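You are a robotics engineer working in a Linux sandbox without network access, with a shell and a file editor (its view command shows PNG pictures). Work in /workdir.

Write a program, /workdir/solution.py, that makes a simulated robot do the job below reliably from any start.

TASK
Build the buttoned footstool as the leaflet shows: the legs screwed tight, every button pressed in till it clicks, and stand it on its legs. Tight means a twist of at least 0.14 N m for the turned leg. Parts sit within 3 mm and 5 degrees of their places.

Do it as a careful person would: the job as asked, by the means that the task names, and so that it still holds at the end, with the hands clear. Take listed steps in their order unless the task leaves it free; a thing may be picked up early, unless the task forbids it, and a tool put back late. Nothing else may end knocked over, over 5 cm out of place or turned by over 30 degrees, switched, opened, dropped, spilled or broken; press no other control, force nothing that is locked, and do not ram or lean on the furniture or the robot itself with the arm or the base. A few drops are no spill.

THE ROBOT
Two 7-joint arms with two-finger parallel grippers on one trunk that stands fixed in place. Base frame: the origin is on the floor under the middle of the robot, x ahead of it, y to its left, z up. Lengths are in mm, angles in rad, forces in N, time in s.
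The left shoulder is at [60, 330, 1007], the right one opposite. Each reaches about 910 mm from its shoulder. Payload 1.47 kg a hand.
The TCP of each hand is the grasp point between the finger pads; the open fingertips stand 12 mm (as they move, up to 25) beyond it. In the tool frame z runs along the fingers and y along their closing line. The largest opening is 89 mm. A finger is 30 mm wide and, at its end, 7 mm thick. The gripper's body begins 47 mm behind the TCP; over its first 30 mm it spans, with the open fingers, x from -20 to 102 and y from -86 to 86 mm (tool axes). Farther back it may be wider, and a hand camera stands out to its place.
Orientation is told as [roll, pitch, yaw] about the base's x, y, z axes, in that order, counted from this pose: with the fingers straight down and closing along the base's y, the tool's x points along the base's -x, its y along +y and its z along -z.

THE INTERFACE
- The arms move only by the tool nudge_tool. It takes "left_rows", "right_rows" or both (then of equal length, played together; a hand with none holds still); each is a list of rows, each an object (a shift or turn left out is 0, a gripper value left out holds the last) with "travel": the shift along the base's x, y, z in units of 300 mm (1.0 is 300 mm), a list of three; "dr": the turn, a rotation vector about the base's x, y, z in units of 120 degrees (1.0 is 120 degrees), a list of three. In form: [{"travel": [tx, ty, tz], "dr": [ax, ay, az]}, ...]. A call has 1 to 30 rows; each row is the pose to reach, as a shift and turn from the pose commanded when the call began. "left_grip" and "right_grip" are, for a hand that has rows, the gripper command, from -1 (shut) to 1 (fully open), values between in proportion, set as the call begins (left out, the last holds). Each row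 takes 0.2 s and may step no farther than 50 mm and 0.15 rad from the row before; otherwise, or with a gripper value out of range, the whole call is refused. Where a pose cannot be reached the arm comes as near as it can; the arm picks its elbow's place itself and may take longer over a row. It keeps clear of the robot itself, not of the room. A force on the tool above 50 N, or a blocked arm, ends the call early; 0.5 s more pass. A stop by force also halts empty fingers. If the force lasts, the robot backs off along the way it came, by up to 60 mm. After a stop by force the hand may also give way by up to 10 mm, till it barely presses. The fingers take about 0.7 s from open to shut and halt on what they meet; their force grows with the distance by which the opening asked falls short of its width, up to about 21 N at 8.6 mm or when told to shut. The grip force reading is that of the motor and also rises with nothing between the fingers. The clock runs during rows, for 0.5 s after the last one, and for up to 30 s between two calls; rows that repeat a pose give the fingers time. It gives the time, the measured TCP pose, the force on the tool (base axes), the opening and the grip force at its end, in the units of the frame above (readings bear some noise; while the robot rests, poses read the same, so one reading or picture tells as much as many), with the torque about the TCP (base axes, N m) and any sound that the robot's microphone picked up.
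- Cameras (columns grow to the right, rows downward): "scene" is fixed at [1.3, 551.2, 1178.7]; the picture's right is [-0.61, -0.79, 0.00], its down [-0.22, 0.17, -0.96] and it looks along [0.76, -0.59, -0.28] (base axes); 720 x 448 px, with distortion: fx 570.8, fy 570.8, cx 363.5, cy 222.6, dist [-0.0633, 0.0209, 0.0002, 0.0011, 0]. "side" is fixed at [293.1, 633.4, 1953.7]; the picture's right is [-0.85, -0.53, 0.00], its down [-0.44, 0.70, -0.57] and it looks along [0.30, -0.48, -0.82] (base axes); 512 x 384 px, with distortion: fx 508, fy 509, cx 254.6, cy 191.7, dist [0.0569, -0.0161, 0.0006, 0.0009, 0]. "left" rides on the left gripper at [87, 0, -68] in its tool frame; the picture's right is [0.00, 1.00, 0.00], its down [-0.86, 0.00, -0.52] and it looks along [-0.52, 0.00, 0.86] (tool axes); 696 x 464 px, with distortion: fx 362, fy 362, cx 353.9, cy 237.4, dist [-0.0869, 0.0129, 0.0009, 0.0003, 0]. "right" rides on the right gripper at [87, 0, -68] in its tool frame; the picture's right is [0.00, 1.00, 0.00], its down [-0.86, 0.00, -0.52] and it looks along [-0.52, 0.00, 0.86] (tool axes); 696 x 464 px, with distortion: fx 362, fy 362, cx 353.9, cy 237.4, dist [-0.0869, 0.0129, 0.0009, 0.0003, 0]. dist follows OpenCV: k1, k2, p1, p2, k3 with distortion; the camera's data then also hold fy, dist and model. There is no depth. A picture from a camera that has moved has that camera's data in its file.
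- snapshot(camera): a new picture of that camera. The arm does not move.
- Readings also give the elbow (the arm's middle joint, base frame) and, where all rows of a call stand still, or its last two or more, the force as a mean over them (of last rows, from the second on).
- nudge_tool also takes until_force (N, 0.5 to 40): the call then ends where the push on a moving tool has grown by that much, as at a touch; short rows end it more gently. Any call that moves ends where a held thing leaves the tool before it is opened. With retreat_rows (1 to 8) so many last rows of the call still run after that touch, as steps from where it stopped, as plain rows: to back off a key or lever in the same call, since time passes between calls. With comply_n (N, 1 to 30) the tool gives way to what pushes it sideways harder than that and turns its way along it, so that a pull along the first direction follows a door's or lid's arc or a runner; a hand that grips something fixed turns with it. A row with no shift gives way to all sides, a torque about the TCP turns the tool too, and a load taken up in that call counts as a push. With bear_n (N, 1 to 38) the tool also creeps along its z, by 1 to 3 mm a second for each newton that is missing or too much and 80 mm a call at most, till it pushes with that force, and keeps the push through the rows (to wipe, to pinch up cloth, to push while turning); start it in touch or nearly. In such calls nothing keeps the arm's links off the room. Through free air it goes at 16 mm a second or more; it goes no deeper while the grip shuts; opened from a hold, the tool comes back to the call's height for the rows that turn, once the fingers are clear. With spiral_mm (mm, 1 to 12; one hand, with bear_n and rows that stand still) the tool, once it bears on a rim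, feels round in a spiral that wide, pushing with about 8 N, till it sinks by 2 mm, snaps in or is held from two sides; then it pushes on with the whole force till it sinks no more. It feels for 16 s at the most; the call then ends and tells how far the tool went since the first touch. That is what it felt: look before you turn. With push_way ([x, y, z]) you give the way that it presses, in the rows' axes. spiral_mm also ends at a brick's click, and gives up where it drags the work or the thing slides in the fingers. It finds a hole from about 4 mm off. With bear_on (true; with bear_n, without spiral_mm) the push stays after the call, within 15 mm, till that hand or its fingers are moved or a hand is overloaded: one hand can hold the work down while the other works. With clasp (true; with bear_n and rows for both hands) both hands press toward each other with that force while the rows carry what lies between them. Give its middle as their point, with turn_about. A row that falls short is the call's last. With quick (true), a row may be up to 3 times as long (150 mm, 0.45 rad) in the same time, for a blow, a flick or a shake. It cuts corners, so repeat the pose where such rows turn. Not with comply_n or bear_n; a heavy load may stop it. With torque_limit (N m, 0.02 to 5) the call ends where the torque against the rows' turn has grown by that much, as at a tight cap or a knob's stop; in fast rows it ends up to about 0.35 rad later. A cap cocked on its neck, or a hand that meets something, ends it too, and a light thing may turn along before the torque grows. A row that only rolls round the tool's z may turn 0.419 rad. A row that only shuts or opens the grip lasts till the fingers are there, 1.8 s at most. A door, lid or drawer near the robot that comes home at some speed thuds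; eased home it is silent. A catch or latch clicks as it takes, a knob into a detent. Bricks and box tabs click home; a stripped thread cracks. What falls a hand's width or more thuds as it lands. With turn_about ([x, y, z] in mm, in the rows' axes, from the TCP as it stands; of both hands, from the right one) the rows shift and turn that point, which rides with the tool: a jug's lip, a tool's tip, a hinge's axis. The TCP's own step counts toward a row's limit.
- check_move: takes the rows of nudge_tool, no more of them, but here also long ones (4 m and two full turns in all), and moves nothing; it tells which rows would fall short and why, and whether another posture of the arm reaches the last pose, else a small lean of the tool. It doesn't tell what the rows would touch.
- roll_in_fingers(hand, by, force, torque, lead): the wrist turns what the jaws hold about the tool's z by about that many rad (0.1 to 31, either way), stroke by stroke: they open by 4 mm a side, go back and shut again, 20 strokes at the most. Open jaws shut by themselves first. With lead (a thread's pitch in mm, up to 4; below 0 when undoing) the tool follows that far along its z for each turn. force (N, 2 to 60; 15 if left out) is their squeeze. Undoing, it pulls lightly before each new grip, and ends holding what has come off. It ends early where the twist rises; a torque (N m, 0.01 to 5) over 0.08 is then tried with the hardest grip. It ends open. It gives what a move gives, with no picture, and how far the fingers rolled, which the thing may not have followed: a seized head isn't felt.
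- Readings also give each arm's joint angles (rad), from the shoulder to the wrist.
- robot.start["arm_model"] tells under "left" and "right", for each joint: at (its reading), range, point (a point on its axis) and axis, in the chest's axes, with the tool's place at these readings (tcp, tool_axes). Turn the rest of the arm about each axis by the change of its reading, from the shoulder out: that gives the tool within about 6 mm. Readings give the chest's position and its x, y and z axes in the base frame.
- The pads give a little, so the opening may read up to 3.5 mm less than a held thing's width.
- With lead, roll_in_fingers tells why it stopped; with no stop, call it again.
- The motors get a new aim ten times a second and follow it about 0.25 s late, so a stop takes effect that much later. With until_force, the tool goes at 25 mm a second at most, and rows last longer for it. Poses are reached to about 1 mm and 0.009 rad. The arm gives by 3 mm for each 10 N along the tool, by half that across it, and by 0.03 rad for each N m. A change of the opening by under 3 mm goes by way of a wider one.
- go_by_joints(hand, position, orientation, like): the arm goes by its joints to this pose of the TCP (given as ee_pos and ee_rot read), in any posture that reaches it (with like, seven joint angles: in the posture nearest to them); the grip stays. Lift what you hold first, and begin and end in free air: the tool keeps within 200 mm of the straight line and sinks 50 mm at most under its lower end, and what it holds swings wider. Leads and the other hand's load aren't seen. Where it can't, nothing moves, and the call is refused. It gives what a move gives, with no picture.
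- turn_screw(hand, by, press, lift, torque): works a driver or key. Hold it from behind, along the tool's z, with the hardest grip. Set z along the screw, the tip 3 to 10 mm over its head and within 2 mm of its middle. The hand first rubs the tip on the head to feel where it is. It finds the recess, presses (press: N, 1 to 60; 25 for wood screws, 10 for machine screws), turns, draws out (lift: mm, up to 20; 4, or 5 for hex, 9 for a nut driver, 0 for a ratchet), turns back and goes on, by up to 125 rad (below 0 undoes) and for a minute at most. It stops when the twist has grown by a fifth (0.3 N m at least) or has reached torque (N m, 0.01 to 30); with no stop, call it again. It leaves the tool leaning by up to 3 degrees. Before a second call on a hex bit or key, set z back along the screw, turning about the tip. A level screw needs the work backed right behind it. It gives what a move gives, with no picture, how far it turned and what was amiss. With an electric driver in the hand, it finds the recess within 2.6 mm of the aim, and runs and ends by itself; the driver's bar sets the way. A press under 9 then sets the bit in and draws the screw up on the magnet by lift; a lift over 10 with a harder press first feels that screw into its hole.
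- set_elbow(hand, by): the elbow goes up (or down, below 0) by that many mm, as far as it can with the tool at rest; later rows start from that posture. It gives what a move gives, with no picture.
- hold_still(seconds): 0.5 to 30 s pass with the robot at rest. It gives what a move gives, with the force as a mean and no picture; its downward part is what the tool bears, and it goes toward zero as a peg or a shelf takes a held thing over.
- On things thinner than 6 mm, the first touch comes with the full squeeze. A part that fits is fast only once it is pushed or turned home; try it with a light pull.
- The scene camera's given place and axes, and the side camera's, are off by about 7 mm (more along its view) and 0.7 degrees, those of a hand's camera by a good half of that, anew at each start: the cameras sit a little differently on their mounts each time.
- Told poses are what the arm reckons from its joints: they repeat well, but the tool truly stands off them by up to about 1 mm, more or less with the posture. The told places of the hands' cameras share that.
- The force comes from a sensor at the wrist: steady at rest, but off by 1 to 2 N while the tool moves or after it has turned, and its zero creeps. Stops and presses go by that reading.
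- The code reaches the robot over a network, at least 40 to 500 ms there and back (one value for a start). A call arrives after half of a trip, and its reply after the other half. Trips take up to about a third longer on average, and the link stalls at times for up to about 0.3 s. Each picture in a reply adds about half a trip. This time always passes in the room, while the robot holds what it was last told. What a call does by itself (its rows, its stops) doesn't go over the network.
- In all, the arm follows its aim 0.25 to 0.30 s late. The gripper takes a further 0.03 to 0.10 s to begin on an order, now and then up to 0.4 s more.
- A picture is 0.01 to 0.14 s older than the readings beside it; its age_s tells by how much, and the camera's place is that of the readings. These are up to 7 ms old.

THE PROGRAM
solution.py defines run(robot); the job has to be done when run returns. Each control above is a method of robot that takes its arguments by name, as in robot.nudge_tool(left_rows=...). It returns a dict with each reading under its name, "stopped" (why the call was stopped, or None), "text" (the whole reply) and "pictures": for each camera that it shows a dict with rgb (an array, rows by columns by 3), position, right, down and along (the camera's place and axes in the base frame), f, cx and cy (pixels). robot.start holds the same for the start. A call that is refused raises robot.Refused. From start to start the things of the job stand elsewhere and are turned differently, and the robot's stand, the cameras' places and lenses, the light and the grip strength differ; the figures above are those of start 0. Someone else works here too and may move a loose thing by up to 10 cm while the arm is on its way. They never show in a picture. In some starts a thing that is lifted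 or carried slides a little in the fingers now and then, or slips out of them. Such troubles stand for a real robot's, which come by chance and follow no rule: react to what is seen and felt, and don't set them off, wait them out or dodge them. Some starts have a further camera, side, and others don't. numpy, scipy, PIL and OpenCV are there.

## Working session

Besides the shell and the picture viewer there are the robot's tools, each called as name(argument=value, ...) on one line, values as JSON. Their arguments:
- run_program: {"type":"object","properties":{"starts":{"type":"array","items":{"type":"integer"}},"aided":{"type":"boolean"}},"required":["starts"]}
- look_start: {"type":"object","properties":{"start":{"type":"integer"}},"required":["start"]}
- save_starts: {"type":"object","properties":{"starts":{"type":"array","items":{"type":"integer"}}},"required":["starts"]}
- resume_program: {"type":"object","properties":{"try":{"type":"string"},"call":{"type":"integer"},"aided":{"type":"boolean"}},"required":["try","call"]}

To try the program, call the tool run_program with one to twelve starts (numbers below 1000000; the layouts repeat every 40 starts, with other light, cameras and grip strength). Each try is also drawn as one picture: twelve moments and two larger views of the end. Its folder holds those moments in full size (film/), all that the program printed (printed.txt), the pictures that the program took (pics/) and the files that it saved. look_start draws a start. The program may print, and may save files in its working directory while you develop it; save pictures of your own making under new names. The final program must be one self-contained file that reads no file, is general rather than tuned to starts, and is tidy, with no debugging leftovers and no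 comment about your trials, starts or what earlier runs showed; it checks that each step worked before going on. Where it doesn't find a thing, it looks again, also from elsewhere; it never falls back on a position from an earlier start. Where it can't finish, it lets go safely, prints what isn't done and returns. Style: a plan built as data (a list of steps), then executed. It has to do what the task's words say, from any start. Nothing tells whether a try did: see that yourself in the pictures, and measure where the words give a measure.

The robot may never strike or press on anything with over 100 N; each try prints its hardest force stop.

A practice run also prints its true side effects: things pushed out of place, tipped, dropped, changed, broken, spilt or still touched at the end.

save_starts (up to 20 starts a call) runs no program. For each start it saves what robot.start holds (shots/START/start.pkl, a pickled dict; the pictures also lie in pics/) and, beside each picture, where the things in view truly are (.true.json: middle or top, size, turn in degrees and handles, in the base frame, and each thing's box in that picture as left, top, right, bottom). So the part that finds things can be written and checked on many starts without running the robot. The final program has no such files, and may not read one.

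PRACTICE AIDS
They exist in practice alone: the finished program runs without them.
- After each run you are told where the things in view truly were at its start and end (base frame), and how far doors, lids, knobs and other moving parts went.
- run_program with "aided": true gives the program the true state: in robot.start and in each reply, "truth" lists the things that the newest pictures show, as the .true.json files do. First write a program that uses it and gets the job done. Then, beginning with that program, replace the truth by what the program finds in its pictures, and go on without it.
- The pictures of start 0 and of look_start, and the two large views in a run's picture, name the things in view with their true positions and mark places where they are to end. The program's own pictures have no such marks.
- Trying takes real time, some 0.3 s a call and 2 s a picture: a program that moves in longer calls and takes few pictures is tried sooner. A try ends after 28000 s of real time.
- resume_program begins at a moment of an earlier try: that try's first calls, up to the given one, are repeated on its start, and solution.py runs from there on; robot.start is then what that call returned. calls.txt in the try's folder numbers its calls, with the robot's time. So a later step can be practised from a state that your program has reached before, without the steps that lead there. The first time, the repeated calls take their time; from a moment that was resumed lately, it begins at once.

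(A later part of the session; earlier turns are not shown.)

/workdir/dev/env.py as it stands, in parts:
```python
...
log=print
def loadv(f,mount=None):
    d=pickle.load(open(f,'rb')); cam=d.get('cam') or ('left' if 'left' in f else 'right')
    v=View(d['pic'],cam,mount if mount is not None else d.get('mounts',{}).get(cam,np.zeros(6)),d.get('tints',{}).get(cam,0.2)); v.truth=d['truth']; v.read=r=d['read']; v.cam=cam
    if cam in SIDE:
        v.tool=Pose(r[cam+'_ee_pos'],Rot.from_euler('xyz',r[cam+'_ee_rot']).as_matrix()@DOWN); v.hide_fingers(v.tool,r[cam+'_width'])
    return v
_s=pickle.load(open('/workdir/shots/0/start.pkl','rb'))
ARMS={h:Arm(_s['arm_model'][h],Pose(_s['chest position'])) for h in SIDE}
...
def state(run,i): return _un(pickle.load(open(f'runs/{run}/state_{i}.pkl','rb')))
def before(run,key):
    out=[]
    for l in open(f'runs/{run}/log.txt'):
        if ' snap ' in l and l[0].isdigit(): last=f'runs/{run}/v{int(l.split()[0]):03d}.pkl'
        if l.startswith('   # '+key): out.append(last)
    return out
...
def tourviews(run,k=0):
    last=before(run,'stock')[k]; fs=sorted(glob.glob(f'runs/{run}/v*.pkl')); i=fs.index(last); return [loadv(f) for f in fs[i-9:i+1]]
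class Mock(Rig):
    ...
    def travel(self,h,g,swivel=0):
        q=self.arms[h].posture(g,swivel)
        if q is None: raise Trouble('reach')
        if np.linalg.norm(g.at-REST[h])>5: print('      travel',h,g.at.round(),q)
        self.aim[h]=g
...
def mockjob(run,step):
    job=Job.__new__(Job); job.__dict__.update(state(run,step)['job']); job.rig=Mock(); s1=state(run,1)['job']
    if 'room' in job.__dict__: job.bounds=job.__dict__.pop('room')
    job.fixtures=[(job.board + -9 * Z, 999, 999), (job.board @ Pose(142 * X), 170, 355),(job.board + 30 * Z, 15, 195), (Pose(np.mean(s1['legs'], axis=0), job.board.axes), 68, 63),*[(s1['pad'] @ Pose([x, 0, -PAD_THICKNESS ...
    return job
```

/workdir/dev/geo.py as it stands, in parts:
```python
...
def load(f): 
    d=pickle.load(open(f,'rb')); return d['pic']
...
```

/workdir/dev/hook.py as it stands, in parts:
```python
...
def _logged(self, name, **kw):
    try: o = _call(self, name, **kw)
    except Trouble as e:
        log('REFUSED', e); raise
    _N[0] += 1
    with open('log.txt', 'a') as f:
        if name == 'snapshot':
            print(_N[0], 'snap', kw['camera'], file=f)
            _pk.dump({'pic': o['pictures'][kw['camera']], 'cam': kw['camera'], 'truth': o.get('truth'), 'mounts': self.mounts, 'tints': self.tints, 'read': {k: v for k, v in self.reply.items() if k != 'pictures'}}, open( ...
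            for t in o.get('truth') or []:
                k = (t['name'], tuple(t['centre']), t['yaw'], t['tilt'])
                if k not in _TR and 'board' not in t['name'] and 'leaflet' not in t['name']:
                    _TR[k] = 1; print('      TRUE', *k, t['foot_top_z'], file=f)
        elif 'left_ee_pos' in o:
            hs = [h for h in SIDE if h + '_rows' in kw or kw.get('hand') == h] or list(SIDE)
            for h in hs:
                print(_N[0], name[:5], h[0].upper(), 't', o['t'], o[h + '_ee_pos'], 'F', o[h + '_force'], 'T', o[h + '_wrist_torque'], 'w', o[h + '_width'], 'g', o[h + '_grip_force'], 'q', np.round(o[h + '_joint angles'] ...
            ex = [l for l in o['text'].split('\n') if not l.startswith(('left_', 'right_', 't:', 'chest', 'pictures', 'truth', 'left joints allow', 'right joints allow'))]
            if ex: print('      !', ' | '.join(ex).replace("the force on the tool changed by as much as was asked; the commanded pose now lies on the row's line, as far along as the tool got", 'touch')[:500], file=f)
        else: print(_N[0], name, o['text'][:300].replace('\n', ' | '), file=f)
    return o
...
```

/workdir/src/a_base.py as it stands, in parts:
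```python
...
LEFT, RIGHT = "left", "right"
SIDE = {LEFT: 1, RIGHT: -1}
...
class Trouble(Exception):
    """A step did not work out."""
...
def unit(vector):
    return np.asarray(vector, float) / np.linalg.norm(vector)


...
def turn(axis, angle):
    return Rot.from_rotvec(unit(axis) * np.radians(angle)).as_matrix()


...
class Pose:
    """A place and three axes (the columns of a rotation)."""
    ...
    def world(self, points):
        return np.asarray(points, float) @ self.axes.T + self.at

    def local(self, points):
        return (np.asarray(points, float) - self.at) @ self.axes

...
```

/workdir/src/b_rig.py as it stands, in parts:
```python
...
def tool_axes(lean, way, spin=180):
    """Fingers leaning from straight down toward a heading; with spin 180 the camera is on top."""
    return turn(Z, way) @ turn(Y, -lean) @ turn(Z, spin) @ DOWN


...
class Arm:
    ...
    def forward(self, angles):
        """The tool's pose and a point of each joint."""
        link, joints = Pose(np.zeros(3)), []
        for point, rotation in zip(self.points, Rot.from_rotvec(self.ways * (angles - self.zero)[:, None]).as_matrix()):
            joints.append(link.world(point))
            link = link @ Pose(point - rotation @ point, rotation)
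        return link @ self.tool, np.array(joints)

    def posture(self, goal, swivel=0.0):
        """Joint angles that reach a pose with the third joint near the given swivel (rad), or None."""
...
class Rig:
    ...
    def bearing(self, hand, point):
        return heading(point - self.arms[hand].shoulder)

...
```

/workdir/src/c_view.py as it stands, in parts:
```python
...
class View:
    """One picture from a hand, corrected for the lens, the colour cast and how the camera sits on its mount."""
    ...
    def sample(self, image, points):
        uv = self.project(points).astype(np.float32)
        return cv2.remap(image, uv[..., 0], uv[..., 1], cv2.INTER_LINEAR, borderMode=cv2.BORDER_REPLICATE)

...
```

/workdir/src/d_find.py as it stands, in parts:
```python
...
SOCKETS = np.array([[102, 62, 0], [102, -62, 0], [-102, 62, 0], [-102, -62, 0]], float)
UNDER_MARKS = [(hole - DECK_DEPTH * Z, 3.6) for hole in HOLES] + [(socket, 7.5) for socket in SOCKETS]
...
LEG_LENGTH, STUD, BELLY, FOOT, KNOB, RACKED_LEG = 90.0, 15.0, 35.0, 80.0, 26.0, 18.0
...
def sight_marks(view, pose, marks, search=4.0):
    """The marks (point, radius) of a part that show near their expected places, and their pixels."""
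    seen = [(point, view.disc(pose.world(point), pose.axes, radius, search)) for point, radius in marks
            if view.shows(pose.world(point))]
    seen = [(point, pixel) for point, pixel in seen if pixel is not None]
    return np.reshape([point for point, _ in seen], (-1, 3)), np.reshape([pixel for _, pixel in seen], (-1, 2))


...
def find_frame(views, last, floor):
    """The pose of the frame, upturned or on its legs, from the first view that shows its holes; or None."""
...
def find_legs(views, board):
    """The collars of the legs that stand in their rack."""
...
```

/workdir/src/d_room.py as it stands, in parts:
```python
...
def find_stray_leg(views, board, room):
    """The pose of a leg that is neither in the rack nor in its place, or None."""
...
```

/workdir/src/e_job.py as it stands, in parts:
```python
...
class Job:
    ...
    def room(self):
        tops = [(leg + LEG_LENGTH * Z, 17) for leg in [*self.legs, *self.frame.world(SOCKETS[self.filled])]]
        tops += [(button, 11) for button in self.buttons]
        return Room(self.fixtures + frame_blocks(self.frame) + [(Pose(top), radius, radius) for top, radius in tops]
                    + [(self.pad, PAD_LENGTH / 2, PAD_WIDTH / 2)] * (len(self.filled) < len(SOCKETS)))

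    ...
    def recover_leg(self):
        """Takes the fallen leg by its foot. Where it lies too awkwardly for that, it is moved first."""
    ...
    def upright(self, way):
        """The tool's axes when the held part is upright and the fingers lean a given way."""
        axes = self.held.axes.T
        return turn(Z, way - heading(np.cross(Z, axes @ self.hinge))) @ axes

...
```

```bash
cd /workdir && grep -B12 -m1 REFUSED runs/023_start41/log.txt | cut -c1-200; echo; grep -B8 -m1 REFUSED runs/023_start45/log.txt | cut -c1-200; echo;  grep -B8 -m1 REFUSED runs/023_start42/log.txt | cut -c1-200; echo; grep -B4 -A3 -m1 "forearm leant" runs/023_start42/log.txt | cut -c1-250; grep -l REFUSED runs/*/log.txt; tail -5 runs/023_start41/calls.txt | cut -c1-400
```

```text
   # frame [741.7    8.85 808.71] moved [-0.1   0.34  0.  ] [0.   0.   0.05]
   # stray [694.86 -51.5  815.82] [-0.15  0.92 -0.36] 0.93
   # stock [741.7    8.85 808.71] [0. 0. 1.] [750.94 268.54 815.33] 3 7
   # === STEP 1 set the first leg in call 65 t 107.1 cpu 12
   # reach in left [694.4  -48.76 831.26] [ 0.05 -0.27 -0.96] 40 [4.98]
66 go_by L t 117.4 [691.9, -33.9, 973.6] F [-0.1, 1.0, 0.2] T [-0.16, 0.0, -0.03] w 88.8 g 0.0 q [0.5, 0.7, -0.0, 1.2, 0.3, 1.0, 2.0] ey 227
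67 nudge L t 119.3 [691.5, -34.2, 883.8] F [-0.4, 0.4, -0.1] T [-0.07, -0.05, 0.03] w 40.0 g 0.1 q [0.5, 0.9, -0.0, 1.0, 0.3, 1.1, 2.1] ey 210
68 nudge L t 123.7 [694.4, -49.2, 831.7] F [-0.1, 0.0, 0.0] T [-0.02, -0.01, 0.0] w 40.0 g 0.1 q [0.5, 1.0, -0.0, 0.9, 0.3, 1.0, 2.1] ey 200
69 nudge L t 125.1 [694.5, -49.1, 831.9] F [0.3, 0.2, 0.3] T [-0.04, 0.0, -0.02] w 32.8 g 27.2 q [0.5, 1.0, -0.0, 0.9, 0.3, 1.0, 2.1] ey 200
70 nudge L t 126.8 [691.6, -33.1, 883.9] F [0.3, -0.1, -0.5] T [0.01, 0.03, -0.03] w 32.4 g 27.3 q [0.5, 0.9, -0.0, 1.0, 0.3, 1.1, 2.1] ey 210
71 nudge L t 128.3 [691.5, -34.2, 973.4] F [0.0, 0.2, 0.0] T [-0.03, 0.01, -0.03] w 32.4 g 28.1 q [0.5, 0.7, -0.0, 1.2, 0.3, 1.0, 2.0] ey 227
   # reach in left [738.84  10.59 817.76] [ 0.17 -0.13 -0.98] 36.4 [3.39]
   # REFUSED go_by_joints was refused: it found no way there; nothing moved

   # === STEP 1 set the first leg in call 65 t 123.3 cpu 12
   # reach in right [640.59 -52.33 834.64] [ 0.36 -0.64 -0.68] 35 [2.31]
66 go_by R t 133.4 [620.0, -17.3, 974.0] F [0.2, 0.5, -0.1] T [-0.08, 0.03, -0.06] w 54.0 g 0.0 q [0.8, 0.6, -0.0, 1.3, -0.9, 1.4, 2.2] ey -175
67 nudge R t 135.5 [620.9, -17.2, 872.3] F [0.3, 0.7, 0.0] T [-0.08, 0.05, -0.06] w 34.7 g 0.1 q [0.8, 0.9, -0.0, 1.2, -0.8, 1.4, 2.1] ey -151
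68 nudge R t 140.1 [640.5, -52.9, 834.6] F [0.0, -0.1, -0.1] T [-0.01, -0.01, 0.0] w 34.7 g 0.2 q [0.7, 0.9, 0.0, 1.3, -0.8, 1.3, 2.1] ey -164
69 nudge R t 141.8 [641.0, -52.3, 835.7] F [2.5, 1.0, 1.3] T [0.02, -0.1, 0.0] w 25.6 g 28.0 q [0.7, 0.9, 0.0, 1.3, -0.8, 1.3, 2.1] ey -164
70 nudge R t 143.8 [620.6, -17.2, 872.1] F [-0.1, -0.2, -0.8] T [0.01, -0.01, 0.01] w 25.6 g 27.9 q [0.8, 0.9, 0.0, 1.2, -0.8, 1.4, 2.1] ey -153
71 nudge R t 145.7 [619.6, -17.9, 973.5] F [0.5, 0.2, -0.6] T [0.0, 0.06, -0.07] w 25.6 g 27.9 q [0.8, 0.6, -0.0, 1.3, -0.9, 1.4, 2.2] ey -176
   # REFUSED go_by_joints was refused: it found no way there; nothing moved

   # reach in right [677.75 -70.05 830.64] [ 0.03 -0.27 -0.96] 40 [5.29]
66 go_by R t 123.3 [676.1, -54.8, 973.3] F [-0.1, 0.4, -0.2] T [-0.1, -0.01, -0.01] w 54.0 g 0.1 q [0.5, 0.7, 0.0, 1.1, -0.3, 1.3, -1.1] ey -219
67 nudge R t 125.2 [675.7, -55.3, 882.9] F [0.2, 0.4, -0.5] T [-0.12, 0.05, -0.01] w 40.0 g 0.0 q [0.5, 1.0, 0.0, 0.8, -0.3, 1.5, -1.1] ey -199
68 nudge R t 129.7 [677.8, -69.8, 830.6] F [0.1, 0.0, 0.2] T [0.01, 0.01, 0.0] w 40.0 g 0.1 q [0.5, 1.0, 0.0, 1.0, -0.3, 1.3, -1.1] ey -206
69 nudge R t 131.3 [677.7, -69.6, 830.9] F [0.0, 0.0, 0.3] T [-0.01, 0.01, 0.0] w 32.7 g 27.8 q [0.5, 1.0, 0.0, 1.0, -0.3, 1.3, -1.1] ey -206
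70 nudge R t 133.2 [676.1, -55.2, 883.5] F [0.1, 0.0, -0.4] T [0.0, 0.01, -0.01] w 32.7 g 28.3 q [0.5, 1.0, 0.0, 0.8, -0.3, 1.5, -1.1] ey -199
71 nudge R t 134.7 [675.5, -55.8, 973.1] F [-0.3, -0.2, -0.8] T [0.02, -0.04, 0.01] w 32.7 g 28.2 q [0.5, 0.7, 0.0, 1.1, -0.3, 1.3, -1.1] ey -220
   # reach in right [719.26 -14.87 817.13] [ 0.17 -0.13 -0.98] 36.7 [3.34]
   # REFUSED go_by_joints was refused: it found no way there; nothing moved

   # stock [719.89 -16.26 808.19] [0. 0. 1.] [728.08 244.11 815.68] 3 7
   # reach in right [700.13 -66.12 815.25] [-0.15  0.7  -0.7 ] 35 [2.66]
164 go_by R t 336.9 [708.0, -105.2, 972.8] F [-0.3, -0.1, -0.2] T [0.03, -0.04, -0.04] w 41.3 g 0.0 q [0.1, 0.7, 0.0, 1.2, 0.9, 1.3, -2.0] ey -314
165 nudge R t 338.4 [708.7, -102.9, 925.2] F [-0.3, -0.1, -0.3] T [0.03, -0.04, -0.04] w 35.1 g 0.1 q [0.1, 0.8, 0.0, 1.1, 0.8, 1.3, -2.0] ey -311
      ! the right forearm leant on something, up to 42 N | hardest press of base, trunk or arm so far: 37 N | stops so far: 1 | stopped in row 5 (right hand): the arm was blocked (forearm on something outside); the commanded pose is now the measured 
   # TROUBLE Trouble('stopped in row 5 (right hand): the arm was blocked (forearm on something outside); the commanded pose is now the measured one') ['go', 'set_leg', 'recover_leg', 'reach_in', 'move', 'move_both', 'follow']
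166 nudge R t 340.0 [708.5, -102.5, 925.9] F [-0.3, -0.1, -0.2] T [0.02, -0.04, -0.04] w 49.1 g 0.1 q [0.1, 0.8, 0.0, 1.1, 0.8, 1.3, -2.0] ey -311
      ! the right forearm leant on something, up to 24 N | hardest press of base, trunk or arm so far: 37 N | stops so far: 1
runs/015_start15/log.txt
runs/023_start41/log.txt
runs/023_start42/log.txt
runs/023_start45/log.txt
137 269.7 s nudge_tool
138 277.6 s nudge_tool
139 279.0 s nudge_tool
140 280.2 s nudge_tool
141 281.7 s nudge_tool
```

```bash
cd /workdir && for s in 49 50 51; do echo "=== $s"; grep -E "^   #|TRUE turned|!" runs/023_start$s/log.txt  | cut -c1-170 | head -60; done
```

```text
=== 49
   # === STEP 0 find the parts call 0 t 0.0 cpu 0
      ! stopped in row 11 (left hand): touch
   # felt 809.2 807.76
   # === STEP 1 set the first leg in call 27 t 45.5 cpu 5
   # TROUBLE Trouble('forced drop') ['go', 'set_leg', '_pick2']
      TRUE turned leg (725.0, -159.0, 839.0) -88.0 180 [787.0, 892.0]
   # frame [729.38  24.58 809.13] moved [-0.59  0.04  0.  ] [0.   0.   0.03]
   # stray [ 724.49 -158.9   839.9 ] [-0.01 -0.02  1.  ] 0.94
   # stock [729.38  24.58 809.13] [0. 0. 1.] [731.39 284.08 816.37] 3 7
   # === STEP 1 set the first leg in call 65 t 110.5 cpu 11
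   # reach in right [ 720.97 -150.7   881.51] [ 0.15 -0.36 -0.92] 35 [16.39]
   # TROUBLE Trouble('the left hand cannot reach [ 703.   66. 1036.]') ['go', 'set_leg', 'travel']
      TRUE turned leg (608.0, -93.0, 1023.0) 141.0 157 [966.0, 1080.0]
      TRUE turned leg (668.0, -3.0, 1012.0) 68.0 160 [954.0, 1070.0]
      TRUE turned leg (660.0, -25.0, 1013.0) -16.0 174 [959.0, 1067.0]
      TRUE turned leg (691.0, -209.0, 1043.0) -18.0 178 [990.0, 1096.0]
      TRUE turned leg (711.0, -148.0, 1015.0) -103.0 149 [959.0, 1070.0]
      TRUE turned leg (463.0, -274.0, 1017.0) 11.0 157 [960.0, 1074.0]
   # frame [729.05  24.46 809.13] moved [-0.32 -0.12  0.  ] [0.   0.   0.01]
   # stock [729.05  24.46 809.13] [0. 0. 1.] [731.54 284.08 816.48] 3 7
   # frame [730.28  24.48 809.13] moved [1.23 0.02 0.  ] [ 0.    0.   -0.02]
   # frame [693.21   7.74 809.13] moved [ 0.73 -0.79  0.  ] [0.   0.   0.02]
   # === STEP 1 set the first leg in call 107 t 196.3 cpu 16
      TRUE turned leg (635.0, -97.0, 891.0) -36.0 179 [838.0, 944.0]
   # frame [692.96   7.74 809.13] moved [-0.25 -0.01  0.  ] [ 0.    0.   -0.06]
   # side off [-1.62 -1.03  0.  ]
   # in hand [ 1.2   0.64 -0.3 ] [-0.03  0.01  1.  ] 1.0
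   # peck [0. 0. 0.] [ 0.5  -0.32 -8.83]
      TRUE turned leg (635.0, -97.0, 852.0) -36.0 180 [799.0, 904.0]
   # TROUBLE Trouble('the frame was not found') ['go', 'set_leg', 'see_leg', 'see_frame']
   # frame [692.27   8.05 809.13] moved [-0.68  0.31  0.  ] [0.   0.   0.09]
   # stock [692.27   8.05 809.13] [0. 0. 1.] [731.46 284.09 816.39] 4 7
   # frame [693.27   7.87 809.13] moved [ 0.99 -0.18  0.  ] [0.   0.   0.03]
   # === STEP 1 set the first leg in call 146 t 261.9 cpu 22
   # TROUBLE Trouble('forced drop') ['go', 'set_leg', '_pick2']
=== 50
   # === STEP 0 find the parts call 0 t 0.0 cpu 0
      ! stopped in row 13 (left hand): touch
   # felt 809.0 809.22
   # === STEP 1 set the first leg in call 27 t 41.0 cpu 5
   # TROUBLE Trouble('forced drop') ['go', 'set_leg', '_pick2']
      TRUE turned leg (730.0, -208.0, 839.0) -91.0 180 [787.0, 892.0]
   # frame [743.06  -8.21 809.01] moved [-0.03 -0.49  0.  ] [0.   0.   0.06]
   # stock [743.06  -8.21 809.01] [0. 0. 1.] [766.79 251.96 815.08] 4 7
   # frame [742.65  -8.4  809.01] moved [-0.41 -0.19  0.  ] [ 0.    0.   -0.22]
   # frame [707.36  -2.06 809.01] moved [ 1.78 -0.77  0.  ] [0.   0.   0.69]
   # === STEP 1 set the first leg in call 77 t 123.7 cpu 10
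   # TROUBLE Trouble('the leg is not where it was') ['go', 'set_leg', '_pick2', 'pick_leg']
   # frame [707.52  -2.65 809.01] moved [ 0.16 -0.59  0.  ] [0.   0.   0.18]
   # stock [707.52  -2.65 809.01] [0. 0. 1.] [766.88 251.98 815.01] 4 7
   # frame [707.23  -1.92 809.01] moved [-0.3   0.72  0.  ] [ 0.    0.   -0.18]
   # === STEP 1 set the first leg in call 112 t 180.0 cpu 14
   # TROUBLE Trouble('the fingers missed the part') ['go', 'set_leg', '_pick2', 'pick_leg', 'take']
      ! stopped in row 2 (right hand): touch
      TRUE turned leg (729.0, -208.0, 839.0) -91.0 180 [787.0, 892.0]
   # frame [707.66  -2.44 809.01] moved [ 0.43 -0.52  0.  ] [0.   0.   0.18]
   # stock [707.66  -2.44 809.01] [0. 0. 1.] [767.09 251.96 815.03] 4 7
   # frame [707.42  -2.07 809.01] moved [-0.24  0.37  0.  ] [ 0.    0.   -0.17]
   # === STEP 1 set the first leg in call 150 t 240.9 cpu 18
      ! heard: thud
   # TROUBLE Trouble('forced drop') ['go', 'set_leg', '_pick2']
=== 51
   # === STEP 0 find the parts call 0 t 0.0 cpu 0
      ! stopped in row 13 (left hand): touch
   # felt 808.8 808.8
   # === STEP 1 set the first leg in call 27 t 51.0 cpu 5
   # TROUBLE Trouble('forced drop') ['go', 'set_leg', '_pick2']
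      TRUE turned leg (1184.0, 3.0, 776.0) 122.0 87 [748.0, 805.0]
   # frame [731.74  11.2  808.8 ] moved [-0.45 -0.03  0.  ] [ 0.    0.   -0.01]
   # stray None None 0
   # stock [731.74  11.2  808.8 ] [0. 0. 1.] [752.23 270.6  816.25] 3 7
   # frame [732.16  11.05 808.8 ] moved [ 0.42 -0.15  0.  ] [0.   0.   0.01]
   # frame [695.74   0.28 808.8 ] moved [1.64 0.17 0.  ] [0.   0.   0.66]
   # === STEP 1 set the first leg in call 77 t 147.9 cpu 10
   # TROUBLE Trouble('forced drop') ['go', 'set_leg', '_pick2']
      TRUE turned leg (626.0, -149.0, 824.0) -94.0 155 [766.0, 882.0]
   # frame [695.04   0.26 808.8 ] moved [-0.7  -0.02  0.  ] [ 0.    0.   -0.02]
   # stray [ 627.41 -148.67  822.95] [-0.31  0.3   0.9 ] 0.87
   # stock [695.04   0.26 808.8 ] [0. 0. 1.] [752.35 270.28 816.66] 2 7
   # === STEP 1 set the first leg in call 115 t 213.0 cpu 16
   # reach in right [ 620.59 -142.06  864.43] [ 0.02 -0.02 -1.  ] 35 [22.]
      TRUE turned leg (629.0, -99.0, 892.0) 115.0 179 [839.0, 945.0]
   # frame [695.98   0.54 808.8 ] moved [0.94 0.29 0.  ] [ 0.    0.   -0.07]
   # side off [0.25 0.57 0.  ]
   # in hand [ 1.16  0.99 -0.37] [-0.03  0.    1.  ] 0.97
   # peck [0. 0. 0.] [ 0.47 -0.44 -8.8 ]
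      TRUE turned leg (630.0, -100.0, 852.0) 115.0 180 [799.0, 904.0]
   # TROUBLE Trouble('the frame was not found') ['go', 'set_leg', 'see_leg', 'see_frame']
   # frame [695.31   0.41 808.8 ] moved [-0.67 -0.13  0.  ] [0.   0.   0.01]
   # stray [630.66 -99.54 851.14] [-0. -0.  1.] 0.92
   # stock [695.31   0.41 808.8 ] [0. 0. 1.] [752.05 270.36 816.79] 2 7
   # === STEP 1 set the first leg in call 158 t 301.1 cpu 24
   # reach in right [630.77 -90.01 892.61] [-0.01 -0.41 -0.91] 35 [46.47]
      TRUE turned leg (632.0, -100.0, 891.0) -172.0 178 [838.0, 945.0]
      TRUE turned leg (632.0, -100.0, 892.0) -172.0 178 [838.0, 945.0]
   # frame [696.33   2.72 808.8 ] moved [1.02 2.31 0.  ] [ 0.    0.   -0.06]
   # side off [0.37 0.7  0.  ]
   # in hand [-0.26  5.15 -0.04] [-0.04  0.01  1.  ] 0.99
   # peck [0. 0. 0.] [ 0.42  0.18 -8.89]
      TRUE turned leg (630.0, -98.0, 852.0) -172.0 180 [799.0, 904.0]
   # TROUBLE Trouble('the frame was not found') ['go', 'set_leg', 'see_leg', 'see_frame']
```

```bash
cd /workdir
ls runs/023_start42/film | head -30; python3 - <<'EOF'
exec(open('/workdir/dev/env.py').read())
for h in SIDE: print(h, np.array(_s['arm_model'][h]['range']).T)
d=pickle.load(open(sorted(glob.glob('runs/023_start42/v*.pkl'))[-1],'rb')); print(d['read']['text'][:1500])
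EOF
```

```text
00_0s.png
01_20s.png
02_48s.png
03_67s.png
04_87s.png
05_107s.png
06_142s.png
07_168s.png
08_203s.png
09_238s.png
10_301s.png
11_342s.png
left [[-3.05 -2.02 -3.05 -0.05 -3.05 -1.66 -3.05]
 [ 3.05  2.06  3.05  3.16  3.05  3.11  3.05]]
right [[-3.05 -2.02 -3.05 -0.05 -3.05 -1.66 -3.05]
 [ 3.05  2.06  3.05  3.16  3.05  3.11  3.05]]
t: 323.3
left_ee_pos: [700.0, 159.4, 1054.8]
left_ee_rot: [0.249, -0.088, -1.581]
left_force: [-0.1, 0.5, 0.8]
left_wrist_torque: [-0.06, 0.0, 0.0]
left_width: 88.8
left_grip_force: 0.1
left_joint angles: [0.297, 0.45, -0.061, 1.272, 0.056, 1.157, 1.801]
left_elbow: [228.0, 282.1, 1247.9]
right_ee_pos: [469.9, -269.9, 1060.0]
right_ee_rot: [0.004, 0.0, -2.621]
right_force: [0.0, 0.1, -0.4]
right_wrist_torque: [-0.03, 0.02, 0.0]
right_width: 41.3
right_grip_force: 0.1
right_joint angles: [0.161, -0.22, -0.012, 2.007, -0.005, 1.354, -0.37]
right_elbow: [47.0, -333.2, 1303.9]
chest position: [0.1, -0.1, 1007.0]
chest axes: [[1.0, 0.0, 0.0001], [0.0, 1.0, 0.0], [-0.0001, 0.0, 1.0]]
```

View /workdir/runs/023_start42/film.png

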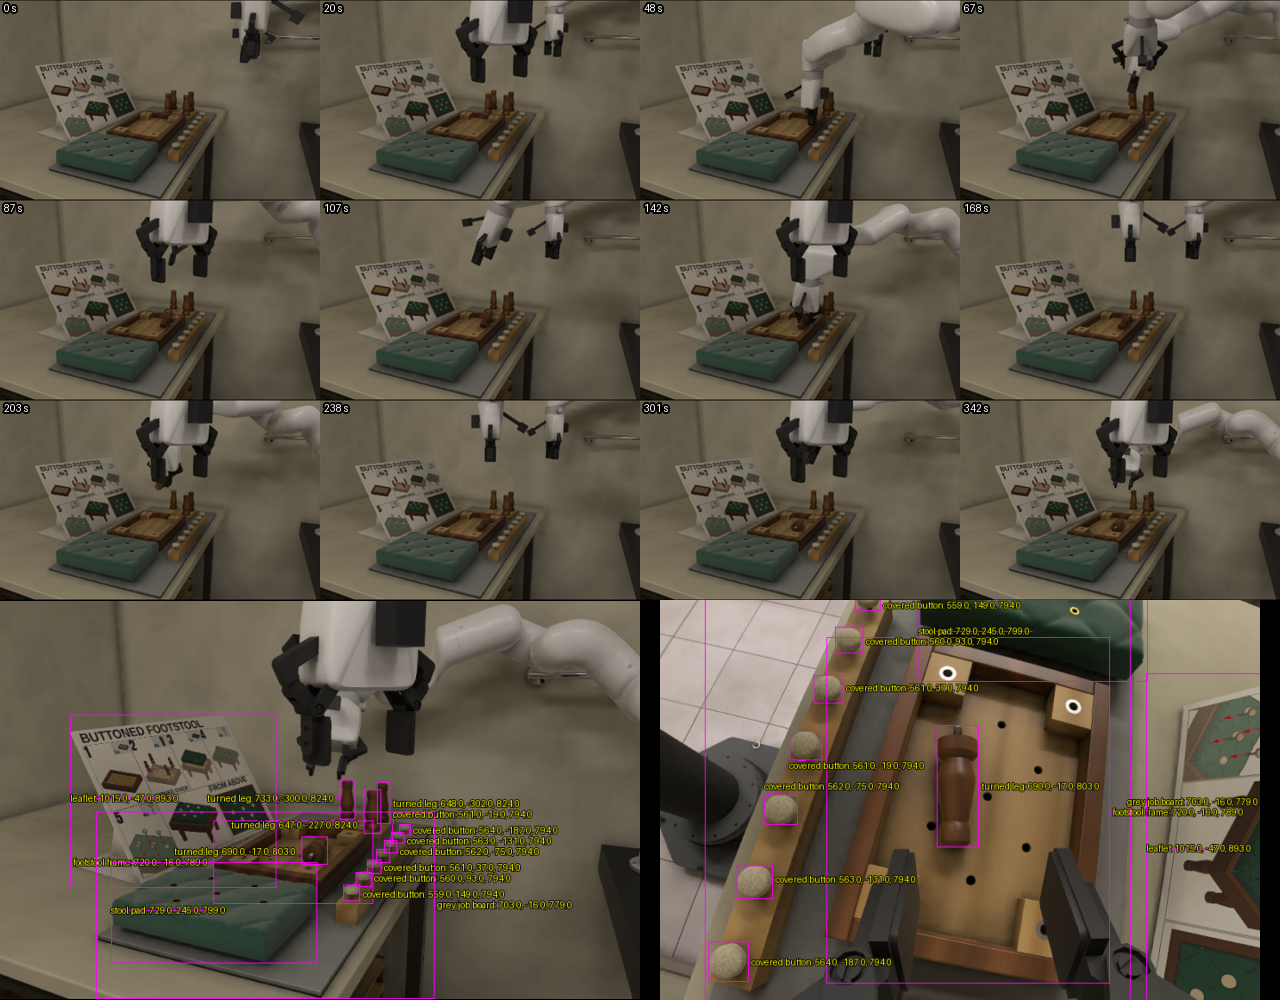

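```bash
cd /workdir && grep -l "forearm\|elbow on\|leant" runs/*/log.txt runs/*/printed.txt; grep -h -B2 -m1 "leant" runs/010*/log.txt runs/017_start3/log.txt | cut -c1-220; cat > dev/t20.py <<'EOF'
exec(open('/workdir/dev/env.py').read())
A=ARMS[RIGHT]
print(A.points, A.ways)
for q in ([0.1, 0.8, 0.0, 1.1, 0.8, 1.3, -2.0],[0.1, 0.7, 0.0, 1.2, 0.9, 1.3, -2.0]):
    t,j=A.forward(np.array(q)); print(t.at); print(j)
EOF
python3 dev/t20.py
```

```text
runs/010_start15/log.txt
runs/017_start3/log.txt
runs/023_start42/log.txt
runs/007_start0/printed.txt
runs/007_start10/printed.txt
runs/007_start12/printed.txt
runs/007_start15/printed.txt
runs/007_start2/printed.txt
runs/007_start5/printed.txt
runs/007_start6/printed.txt
runs/010_start15/printed.txt
runs/023_start42/printed.txt
232 nudge L t 558.7 [721.1, 72.2, 889.3] F [1.4, 1.9, -3.3] T [0.32, 0.02, -0.05] w 40.0 g 20.9 q [-0.1, 0.7, 0.4, 1.8, 2.3, 0.9, -1.2] ey 338
232 nudge R t 558.7 [697.5, -199.6, 890.1] F [0.8, -1.5, -2.2] T [-0.23, 0.08, 0.07] w 40.0 g 21.3 q [-0.2, 0.6, 0.2, 2.1, 2.3, 1.0, -1.2] ey -363
      ! the right forearm leant on something, up to 49 N | hardest press of base, trunk or arm so far: 49 N | stops so far: 1 | stopped in row 30 (right hand): the arm was blocked (forearm on something outside); the comm
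--
   # === STEP 30 set button 4 call 388 t 811.6 cpu 10
389 go_by R t 814.0 [614.5, -144.8, 963.8] F [-0.3, -0.1, -0.3] T [0.0, -0.04, 0.0] w 38.0 g 0.1 q [-0.6, 0.5, 1.1, 1.8, -0.5, 1.0, -2.5] ey -381
      ! the right upper arm leant on something, up to 61 N | stops so far: 1 | stopped (right hand): the arm was blocked; the commanded pose is now the measured one
[[  60.  -330.  1006.9]
 [  60.  -330.  1006.9]
 [ -33.  -380.9 1280. ]
 [  13.  -364.2 1298.8]
 [ 340.6 -239.1 1317.3]
 [ 340.6 -239.1 1317.3]
 [ 411.4 -211.1 1220.4]] [[ 0.    0.    1.  ]
 [-0.48  0.88  0.  ]
 [-0.32 -0.17  0.93]
 [-0.36  0.93  0.05]
 [ 0.92  0.36 -0.17]
 [-0.37  0.93  0.  ]
 [ 0.    0.   -1.  ]]
[ 719.69 -107.04  947.59]
[[  60.   -330.   1006.9 ]
 [  60.   -330.   1006.9 ]
 [ 269.12 -309.02 1210.98]
 [ 305.47 -305.34 1173.39]
 [ 652.9  -270.49 1135.99]
 [ 652.9  -270.49 1135.99]
 [ 724.68 -210.6  1055.7 ]]
[705.75 -94.02 986.84]
[[  60.   -330.   1006.9 ]
 [  60.   -330.   1006.9 ]
 [ 247.81 -311.16 1230.95]
 [ 287.71 -307.13 1197.19]
 [ 635.13 -272.28 1159.79]
 [ 635.13 -272.28 1159.79]
 [ 708.2  -207.41 1084.7 ]]
```

View /workdir/start0/pics/000_side.png

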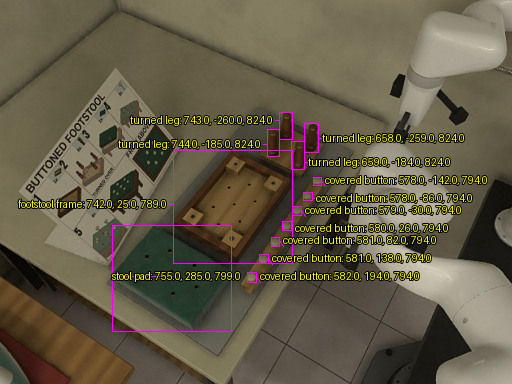

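```bash
cd /workdir && ls shots; cat > dev/t20.py <<'EOF'
exec(open('/workdir/dev/env.py').read())
ims=[]
for s in range(20):
    d=pickle.load(open(f'shots/{s}/start.pkl','rb')); p=d['pictures']['scene']
    v=View(p,'left',np.zeros(6),0.2)
    # wall-plane rectification at y=-440
    xs,zs=np.meshgrid(np.arange(520,0,-2.),np.arange(1230,990,-2.))
    g=np.stack([xs,np.full_like(xs,-440),zs],-1)
    im=v.sample(v.rgb,g); im=np.clip(im*130/np.median(im),0,255).astype(np.uint8)[...,::-1].copy()
    cv2.putText(im,str(s)+(' S' if 'side' in d['pictures'] else ''),(3,14),0,0.5,(0,255,255)); cv2.circle(im,(int((520-335)/2),60),2,(0,0,255),-1); ims.append(im)
cv2.imwrite('my/rail.png',np.vstack([np.hstack(ims[i:i+5]) for i in range(0,20,5)]))
EOF
python3 dev/t20.py
```

```text
0
1
10
11
12
13
14
15
16
17
18
19
2
3
4
5
6
7
8
9
```

View /workdir/my/rail.png

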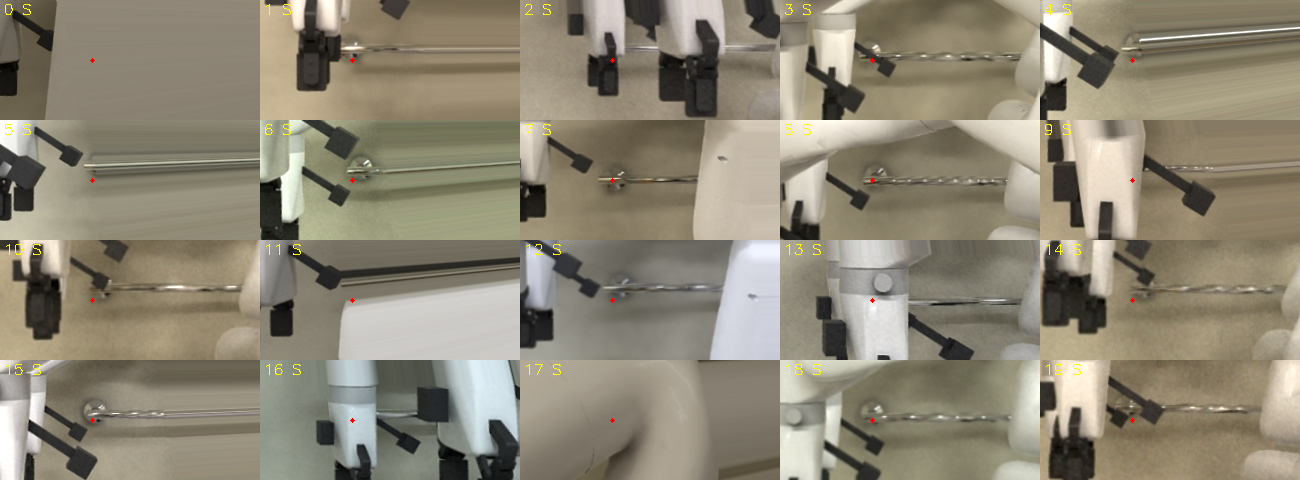

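```bash
cd /workdir && cat > dev/t20.py <<'EOF'
exec(open('/workdir/dev/env.py').read())
import re,ast,collections
A=ARMS[RIGHT]
def clear(q,ey=None):
    t,j=A.forward(np.array(q)); e=j[3].copy()
    ax=unit(np.cross(j[3]-j[0],j[4]-j[3]))
    if ey is not None: e[1]=ey
    P=e-70*ax*np.sign(ax[1])
    pts=np.linspace(P,e+0.45*(j[4]-j[3])-30*Z,6)
    d=np.sqrt(np.maximum(pts[:,0]-350,0)**2+(pts[:,1]+435)**2+(pts[:,2]-1125)**2).min()
    return d,P[1]+485,e
if __name__=='__main__':
  for pat in sys.argv[1:]:
    best=collections.defaultdict(list)
    for f in sorted(glob.glob(f'runs/{pat}*/log.txt')):
        m={}
        for l in open(f):
            if 'STEP' in l: st=int(l.split()[3])
            r=re.match(r'(\d+) (\S+) R .* q (\[.*\]) ey (-?\d+)',l)
            if r:
                d,w,e=clear(ast.literal_eval(r[3]),int(r[4]))
                k=min(st,13); m[k]=min(m.get(k,(999,)),(round(d),round(w),f[5:16],int(r[1]),e.round().tolist()))
        for k,v in m.items(): best[k].append(v)
    for k,v in best.items(): print(pat,k,sorted(x[0] for x in v),min(v))
EOF
python3 dev/t20.py 020 023_start42 010_start15
```

```text
020 0 [139, 139, 141, 141, 141, 141, 142, 142, 142, 142, 142, 142] (139, 130, '020_start14', 10, [243.0, -286.0, 1239.0])
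020 1 [98, 99, 103, 104, 104, 105, 107, 109, 110, 110, 112, 115] (98, 116, '020_start18', 30, [288.0, -299.0, 1197.0])
020 2 [77, 78, 78, 82, 83, 85, 85, 89, 90, 94, 95, 100] (77, 122, '020_start5/', 45, [302.0, -302.0, 1178.0])
020 3 [181, 181, 181, 181, 181, 181, 181, 181, 181, 181, 181, 182] (181, 81, '020_start17', 67, [53.0, -335.0, 1304.0])
020 4 [131, 132, 133, 136, 138, 138, 139, 139, 140, 142, 143, 144] (131, 113, '020_start17', 85, [219.0, -303.0, 1256.0])
020 5 [98, 98, 99, 99, 101, 103, 104, 104, 105, 106, 106, 143] (98, 143, '020_start17', 109, [299.0, -283.0, 1178.0])
020 6 [178, 178, 180, 180, 180, 180, 181, 181, 181, 181, 181] (178, 80, '020_start19', 290, [54.0, -335.0, 1304.0])
020 7 [81, 88, 89, 89, 90, 94, 94, 97, 102, 103, 105] (81, 96, '020_start5/', 146, [289.0, -319.0, 1197.0])
020 8 [155, 180, 180, 181, 181, 181, 181, 181, 181] (155, 132, '020_start0/', 188, [215.0, -286.0, 1256.0])
020 9 [114, 114, 115, 117, 118, 121, 121, 124, 145] (114, 90, '020_start17', 174, [197.0, -325.0, 1271.0])
020 10 [80, 83, 86, 89, 91, 92, 93, 99] (80, 125, '020_start1/', 197, [302.0, -299.0, 1178.0])
020 11 [98, 101, 103, 107, 109, 114, 114, 117] (98, 132, '020_start5/', 240, [314.0, -288.0, 1153.0])
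020 12 [140, 148, 149, 151, 154, 155, 156, 160] (140, 132, '020_start19', 436, [238.0, -286.0, 1239.0])
020 13 [132, 136, 137, 138, 140, 144, 154] (132, 160, '020_start15', 364, [279.0, -258.0, 1197.0])
023_start42 0 [142] (142, 135, '023_start42', 10, [238.0, -283.0, 1239.0])
023_start42 1 [69] (69, 99, '023_start42', 167, [307.0, -316.0, 1173.0])
010_start15 11 [82] (82, 116, '010_start15', 211, [305.0, -299.0, 1173.0])
010_start15 12 [45] (45, 52, '010_start15', 232, [266.0, -363.0, 1220.0])
```

```bash
cd /workdir && grep -E "^13[0-9] " runs/023_start42/log.txt | cut -c1-200 | sed -E 's/ F .* w / w /'; cat > dev/t21.py <<'EOF'
exec(open('/workdir/dev/env.py').read())
for run in ('023_start41','023_start42','023_start45'):
    job=mockjob(run,1); job.fixtures=state(run,1)['job']['fixtures']
    views=tourviews(run,0)
    job.frame=find_frame(views,job.frame,job.board.at[2])
    job.legs=[leg for leg in find_legs(views, job.board) if job.board.local(leg)[1] < job.bounds[1] - 20]
    job.stray=find_stray_leg(views,job.board,job.room())
    job.take_stock=lambda: setattr(job,'stray',None)
    try: job.recover_leg()
    except Trouble as e: print(e)
    if job.taken is not None:
        socket=job.frame.world(SOCKETS[1]); way=job.rig.bearing(RIGHT,socket)-40; axes=job.upright(way)
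        job.rig.travel(RIGHT,Pose(socket+110*Z-axes@job.held.world(-STUD*Z),axes))
A=ARMS[RIGHT]
for sw in (0,-0.15,-0.25,-0.35):
    for g in (Pose([670,-130,893],tool_axes(0,20)),Pose([700,-66,815],tool_axes(46,102,0)),Pose([740,-290,862],tool_axes(20,3))):
        q=A.posture(g,sw); print(sw,q,A.forward(q)[1][3])
EOF
python3 dev/t21.py; grep -B3 REFUSED runs/015_start15/log.txt | cut -c1-200
```

```text
130 go_by R t 261.1 [688.0, -60.1, 973.2] w 45.9 g 0.1 q [0.3, 0.8, 0.0, 1.0, 0.4, 1.4, -1.4] ey -265
131 nudge R t 262.9 [688.1, -60.7, 874.9] w 40.0 g 0.2 q [0.3, 1.0, 0.0, 0.7, 0.3, 1.5, -1.3] ey -254
132 nudge R t 267.4 [676.7, -43.9, 823.2] w 40.0 g 0.1 q [0.3, 1.0, 0.0, 0.9, 0.3, 1.3, -1.4] ey -247
133 nudge R t 269.1 [676.9, -44.1, 822.6] w 32.7 g 28.2 q [0.3, 1.0, 0.0, 0.9, 0.3, 1.3, -1.4] ey -246
134 nudge R t 270.9 [688.3, -61.2, 874.1] w 32.7 g 28.1 q [0.3, 1.1, 0.0, 0.7, 0.3, 1.5, -1.3] ey -254
135 nudge R t 272.5 [688.2, -61.5, 972.8] w 32.7 g 27.8 q [0.2, 0.8, 0.1, 1.0, 0.3, 1.4, -1.4] ey -269
136 go_by R t 277.9 [673.4, 2.1, 973.3] w 32.4 g 27.9 q [0.6, 0.7, -0.0, 1.1, -0.4, 1.2, 2.3] ey -198
137 nudge R t 279.6 [673.3, 2.9, 873.9] w 32.4 g 28.1 q [0.6, 0.9, -0.0, 0.9, -0.4, 1.3, 2.3] ey -175
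138 nudge R t 284.5 [685.7, -13.9, 823.0] w 32.4 g 28.2 q [0.6, 1.0, -0.0, 1.0, -0.4, 1.2, 2.3] ey -179
139 nudge R t 286.0 [684.8, -14.4, 823.0] w 41.3 g 0.0 q [0.6, 1.0, -0.0, 1.0, -0.4, 1.2, 2.3] ey -179
frame [741.7    8.85 808.71] moved [-0.1   0.34  0.  ] [0.   0.   0.05]
stray [694.86 -51.5  815.82] [-0.15  0.92 -0.36] 0.9251141552511416
reach in left [694.4  -48.76 831.26] [ 0.05 -0.27 -0.96] 40 [4.98]
      travel left [692. -34. 974.] [ 0.46  0.68 -0.    1.18  0.3   0.96  2.05]
reach in left [738.7   10.07 817.28] [ 0.17 -0.13 -0.98] 30 [2.92]
      travel left [730.  17. 974.] [ 0.42  0.69  0.    1.17  0.06  0.9  -1.72]
no further leg could be taken up
frame [722.5  -15.82 808.19] moved [-0.17 -0.23  0.  ] [0.   0.   0.03]
stray [678.03 -72.67 815.17] [-0.1   0.93 -0.35] 0.9680851063829787
reach in right [677.75 -70.05 830.64] [ 0.03 -0.27 -0.96] 40 [5.29]
      travel right [676. -55. 973.] [ 0.51  0.71  0.    1.06 -0.28  1.32 -1.08]
reach in right [719.51 -14.61 816.76] [ 0.17 -0.13 -0.98] 30 [2.92]
      travel right [710.  -8. 973.] [ 0.52  0.75 -0.    1.03 -0.23  1.11  2.72]
no further leg could be taken up
frame [737.26 -12.55 809.18] moved [-0.11  0.12  0.  ] [0.   0.   0.02]
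stray [664.05 -93.28 824.85] [-0.5   0.86 -0.09] 0.9556840077071291
reach in right [640.59 -52.33 834.64] [ 0.36 -0.64 -0.68] 35 [2.31]
      travel right [621. -17. 974.] [ 0.78  0.64 -0.    1.3  -0.86  1.4   2.16]
      travel right [ 667. -112. 1018.] [ 0.48  0.24  0.    1.83 -1.01  0.72 -1.61]
0 [ 0.32  0.66  0.    1.32  0.    1.16 -0.03] [ 270.06 -261.1  1206.18]
0 [0.16 1.02 0.   1.07 0.86 1.25 1.14] [ 333.95 -285.87 1114.54]
0 [ 0.06  0.6  -0.    1.64 -0.    0.55  0.01] [ 268.11 -317.64 1219.32]
-0.15 [ 0.42  0.67 -0.15  1.32  0.1   1.16 -0.09] [ 265.46 -246.61 1205.43]
-0.15 [ 0.24  1.03 -0.15  1.07  0.98  1.3   1.11] [ 331.93 -271.77 1112.95]
-0.15 [ 0.19  0.6  -0.15  1.64  0.14  0.56 -0.08] [ 267.04 -298.87 1218.44]
-0.25 [ 0.49  0.67 -0.25  1.32  0.17  1.17 -0.12] [ 262.54 -236.82 1204.09]
-0.25 [ 0.29  1.04 -0.25  1.06  1.06  1.34  1.09] [ 330.6  -262.66 1110.94]
-0.25 [ 0.27  0.62 -0.25  1.63  0.24  0.57 -0.15] [ 266.39 -286.22 1216.83]
-0.35 [ 0.56  0.69 -0.35  1.32  0.24  1.18 -0.16] [ 259.71 -226.89 1202.01]
-0.35 [ 0.34  1.06 -0.35  1.05  1.14  1.38  1.08] [ 329.3  -253.78 1108.17]
-0.35 [ 0.35  0.63 -0.35  1.63  0.34  0.58 -0.21] [ 265.77 -273.37 1214.35]
337 nudge R t 737.8 [719.9, -65.2, 1016.0] F [0.0, -0.1, 0.3] T [0.02, 0.02, 0.01] w 40.0 g 0.0 q [0.4, 0.6, 0.1, 1.1, -0.2, 1.1, -2.8] ey -247
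   # === STEP 19 b call 337 t 737.8 cpu 1
338 go_by R t 742.3 [469.6, -270.1, 1020.2] F [-1.6, 3.1, -1.7] T [-0.35, -0.24, -0.02] w 40.0 g 0.0 q [0.2, -0.2, -0.0, 2.1, -0.0, 1.2, -0.4] ey -334
   # REFUSED go_by_joints was refused: it found no way there; nothing moved
```

```bash
cd /workdir && python3 - <<'EOF'
import re,ast,glob,numpy as np,collections
big=collections.Counter(); odd=[]
for f in sorted(glob.glob('runs/02[013]*/log.txt')):
    last={}
    for l in open(f):
        if 'STEP' in l: st=int(l.split()[3])
        r=re.match(r'(\d+) (\S+) ([RL]) .* q (\[.*\]) ey (-?\d+)',l)
        if r:
            q=np.array(ast.literal_eval(r[4]))
            if r[2]=='go_by':
                if r[3] in last and abs(q-last[r[3]]).max()>2.8: big[(st,r[3],round(abs(q-last[r[3]]).max()*2)/2)]+=1
                if min(abs(q[2]-s) for s in (0,-.3,-.6))>0.15: odd.append((f[5:16],st,r[1],r[3],q.tolist()))
            last[r[3]]=q
print(sorted(big.items())); print(odd)
EOF
```

```text
[((1, 'L', 3.0), 6), ((1, 'R', 3.0), 1), ((1, 'R', 3.5), 2), ((1, 'R', 4.5), 2)]
[]
```

```bash
cd /workdir && cat > dev/t22.py <<'EOF'
exec(open('/workdir/dev/env.py').read())
ims=[]
for run in ('023_start49','023_start51'):
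    f=before(run,"TROUBLE Trouble('the frame was")[0]; v=loadv(f); t=[x for x in v.truth if 'frame' in x['name']][0]
    fr=Pose(np.array(t['centre'])+20*Z,turn(Z,t['yaw']))
    pts,px=sight_marks(v,fr,UNDER_MARKS,6); print(f,pts)
    im=np.clip(v.rgb[...,::-1],0,255).astype(np.uint8).copy(); im[v.hidden>0]//=2
    for p in px: cv2.circle(im,tuple(p.astype(int)),9,(0,255,255),1)
    ims.append(im)
cv2.imwrite('my/a.png',np.hstack(ims))
EOF
python3 dev/t22.py
```

```text
runs/023_start49/v119.pkl [[  0.    0.  -22.5]
 [ 76.    0.  -22.5]
 [ 38.  -43.  -22.5]
 [-38.  -43.  -22.5]]
runs/023_start51/v133.pkl [[  0.    0.  -22.5]
 [ 76.    0.  -22.5]
 [ 38.  -43.  -22.5]
 [-38.  -43.  -22.5]]
```

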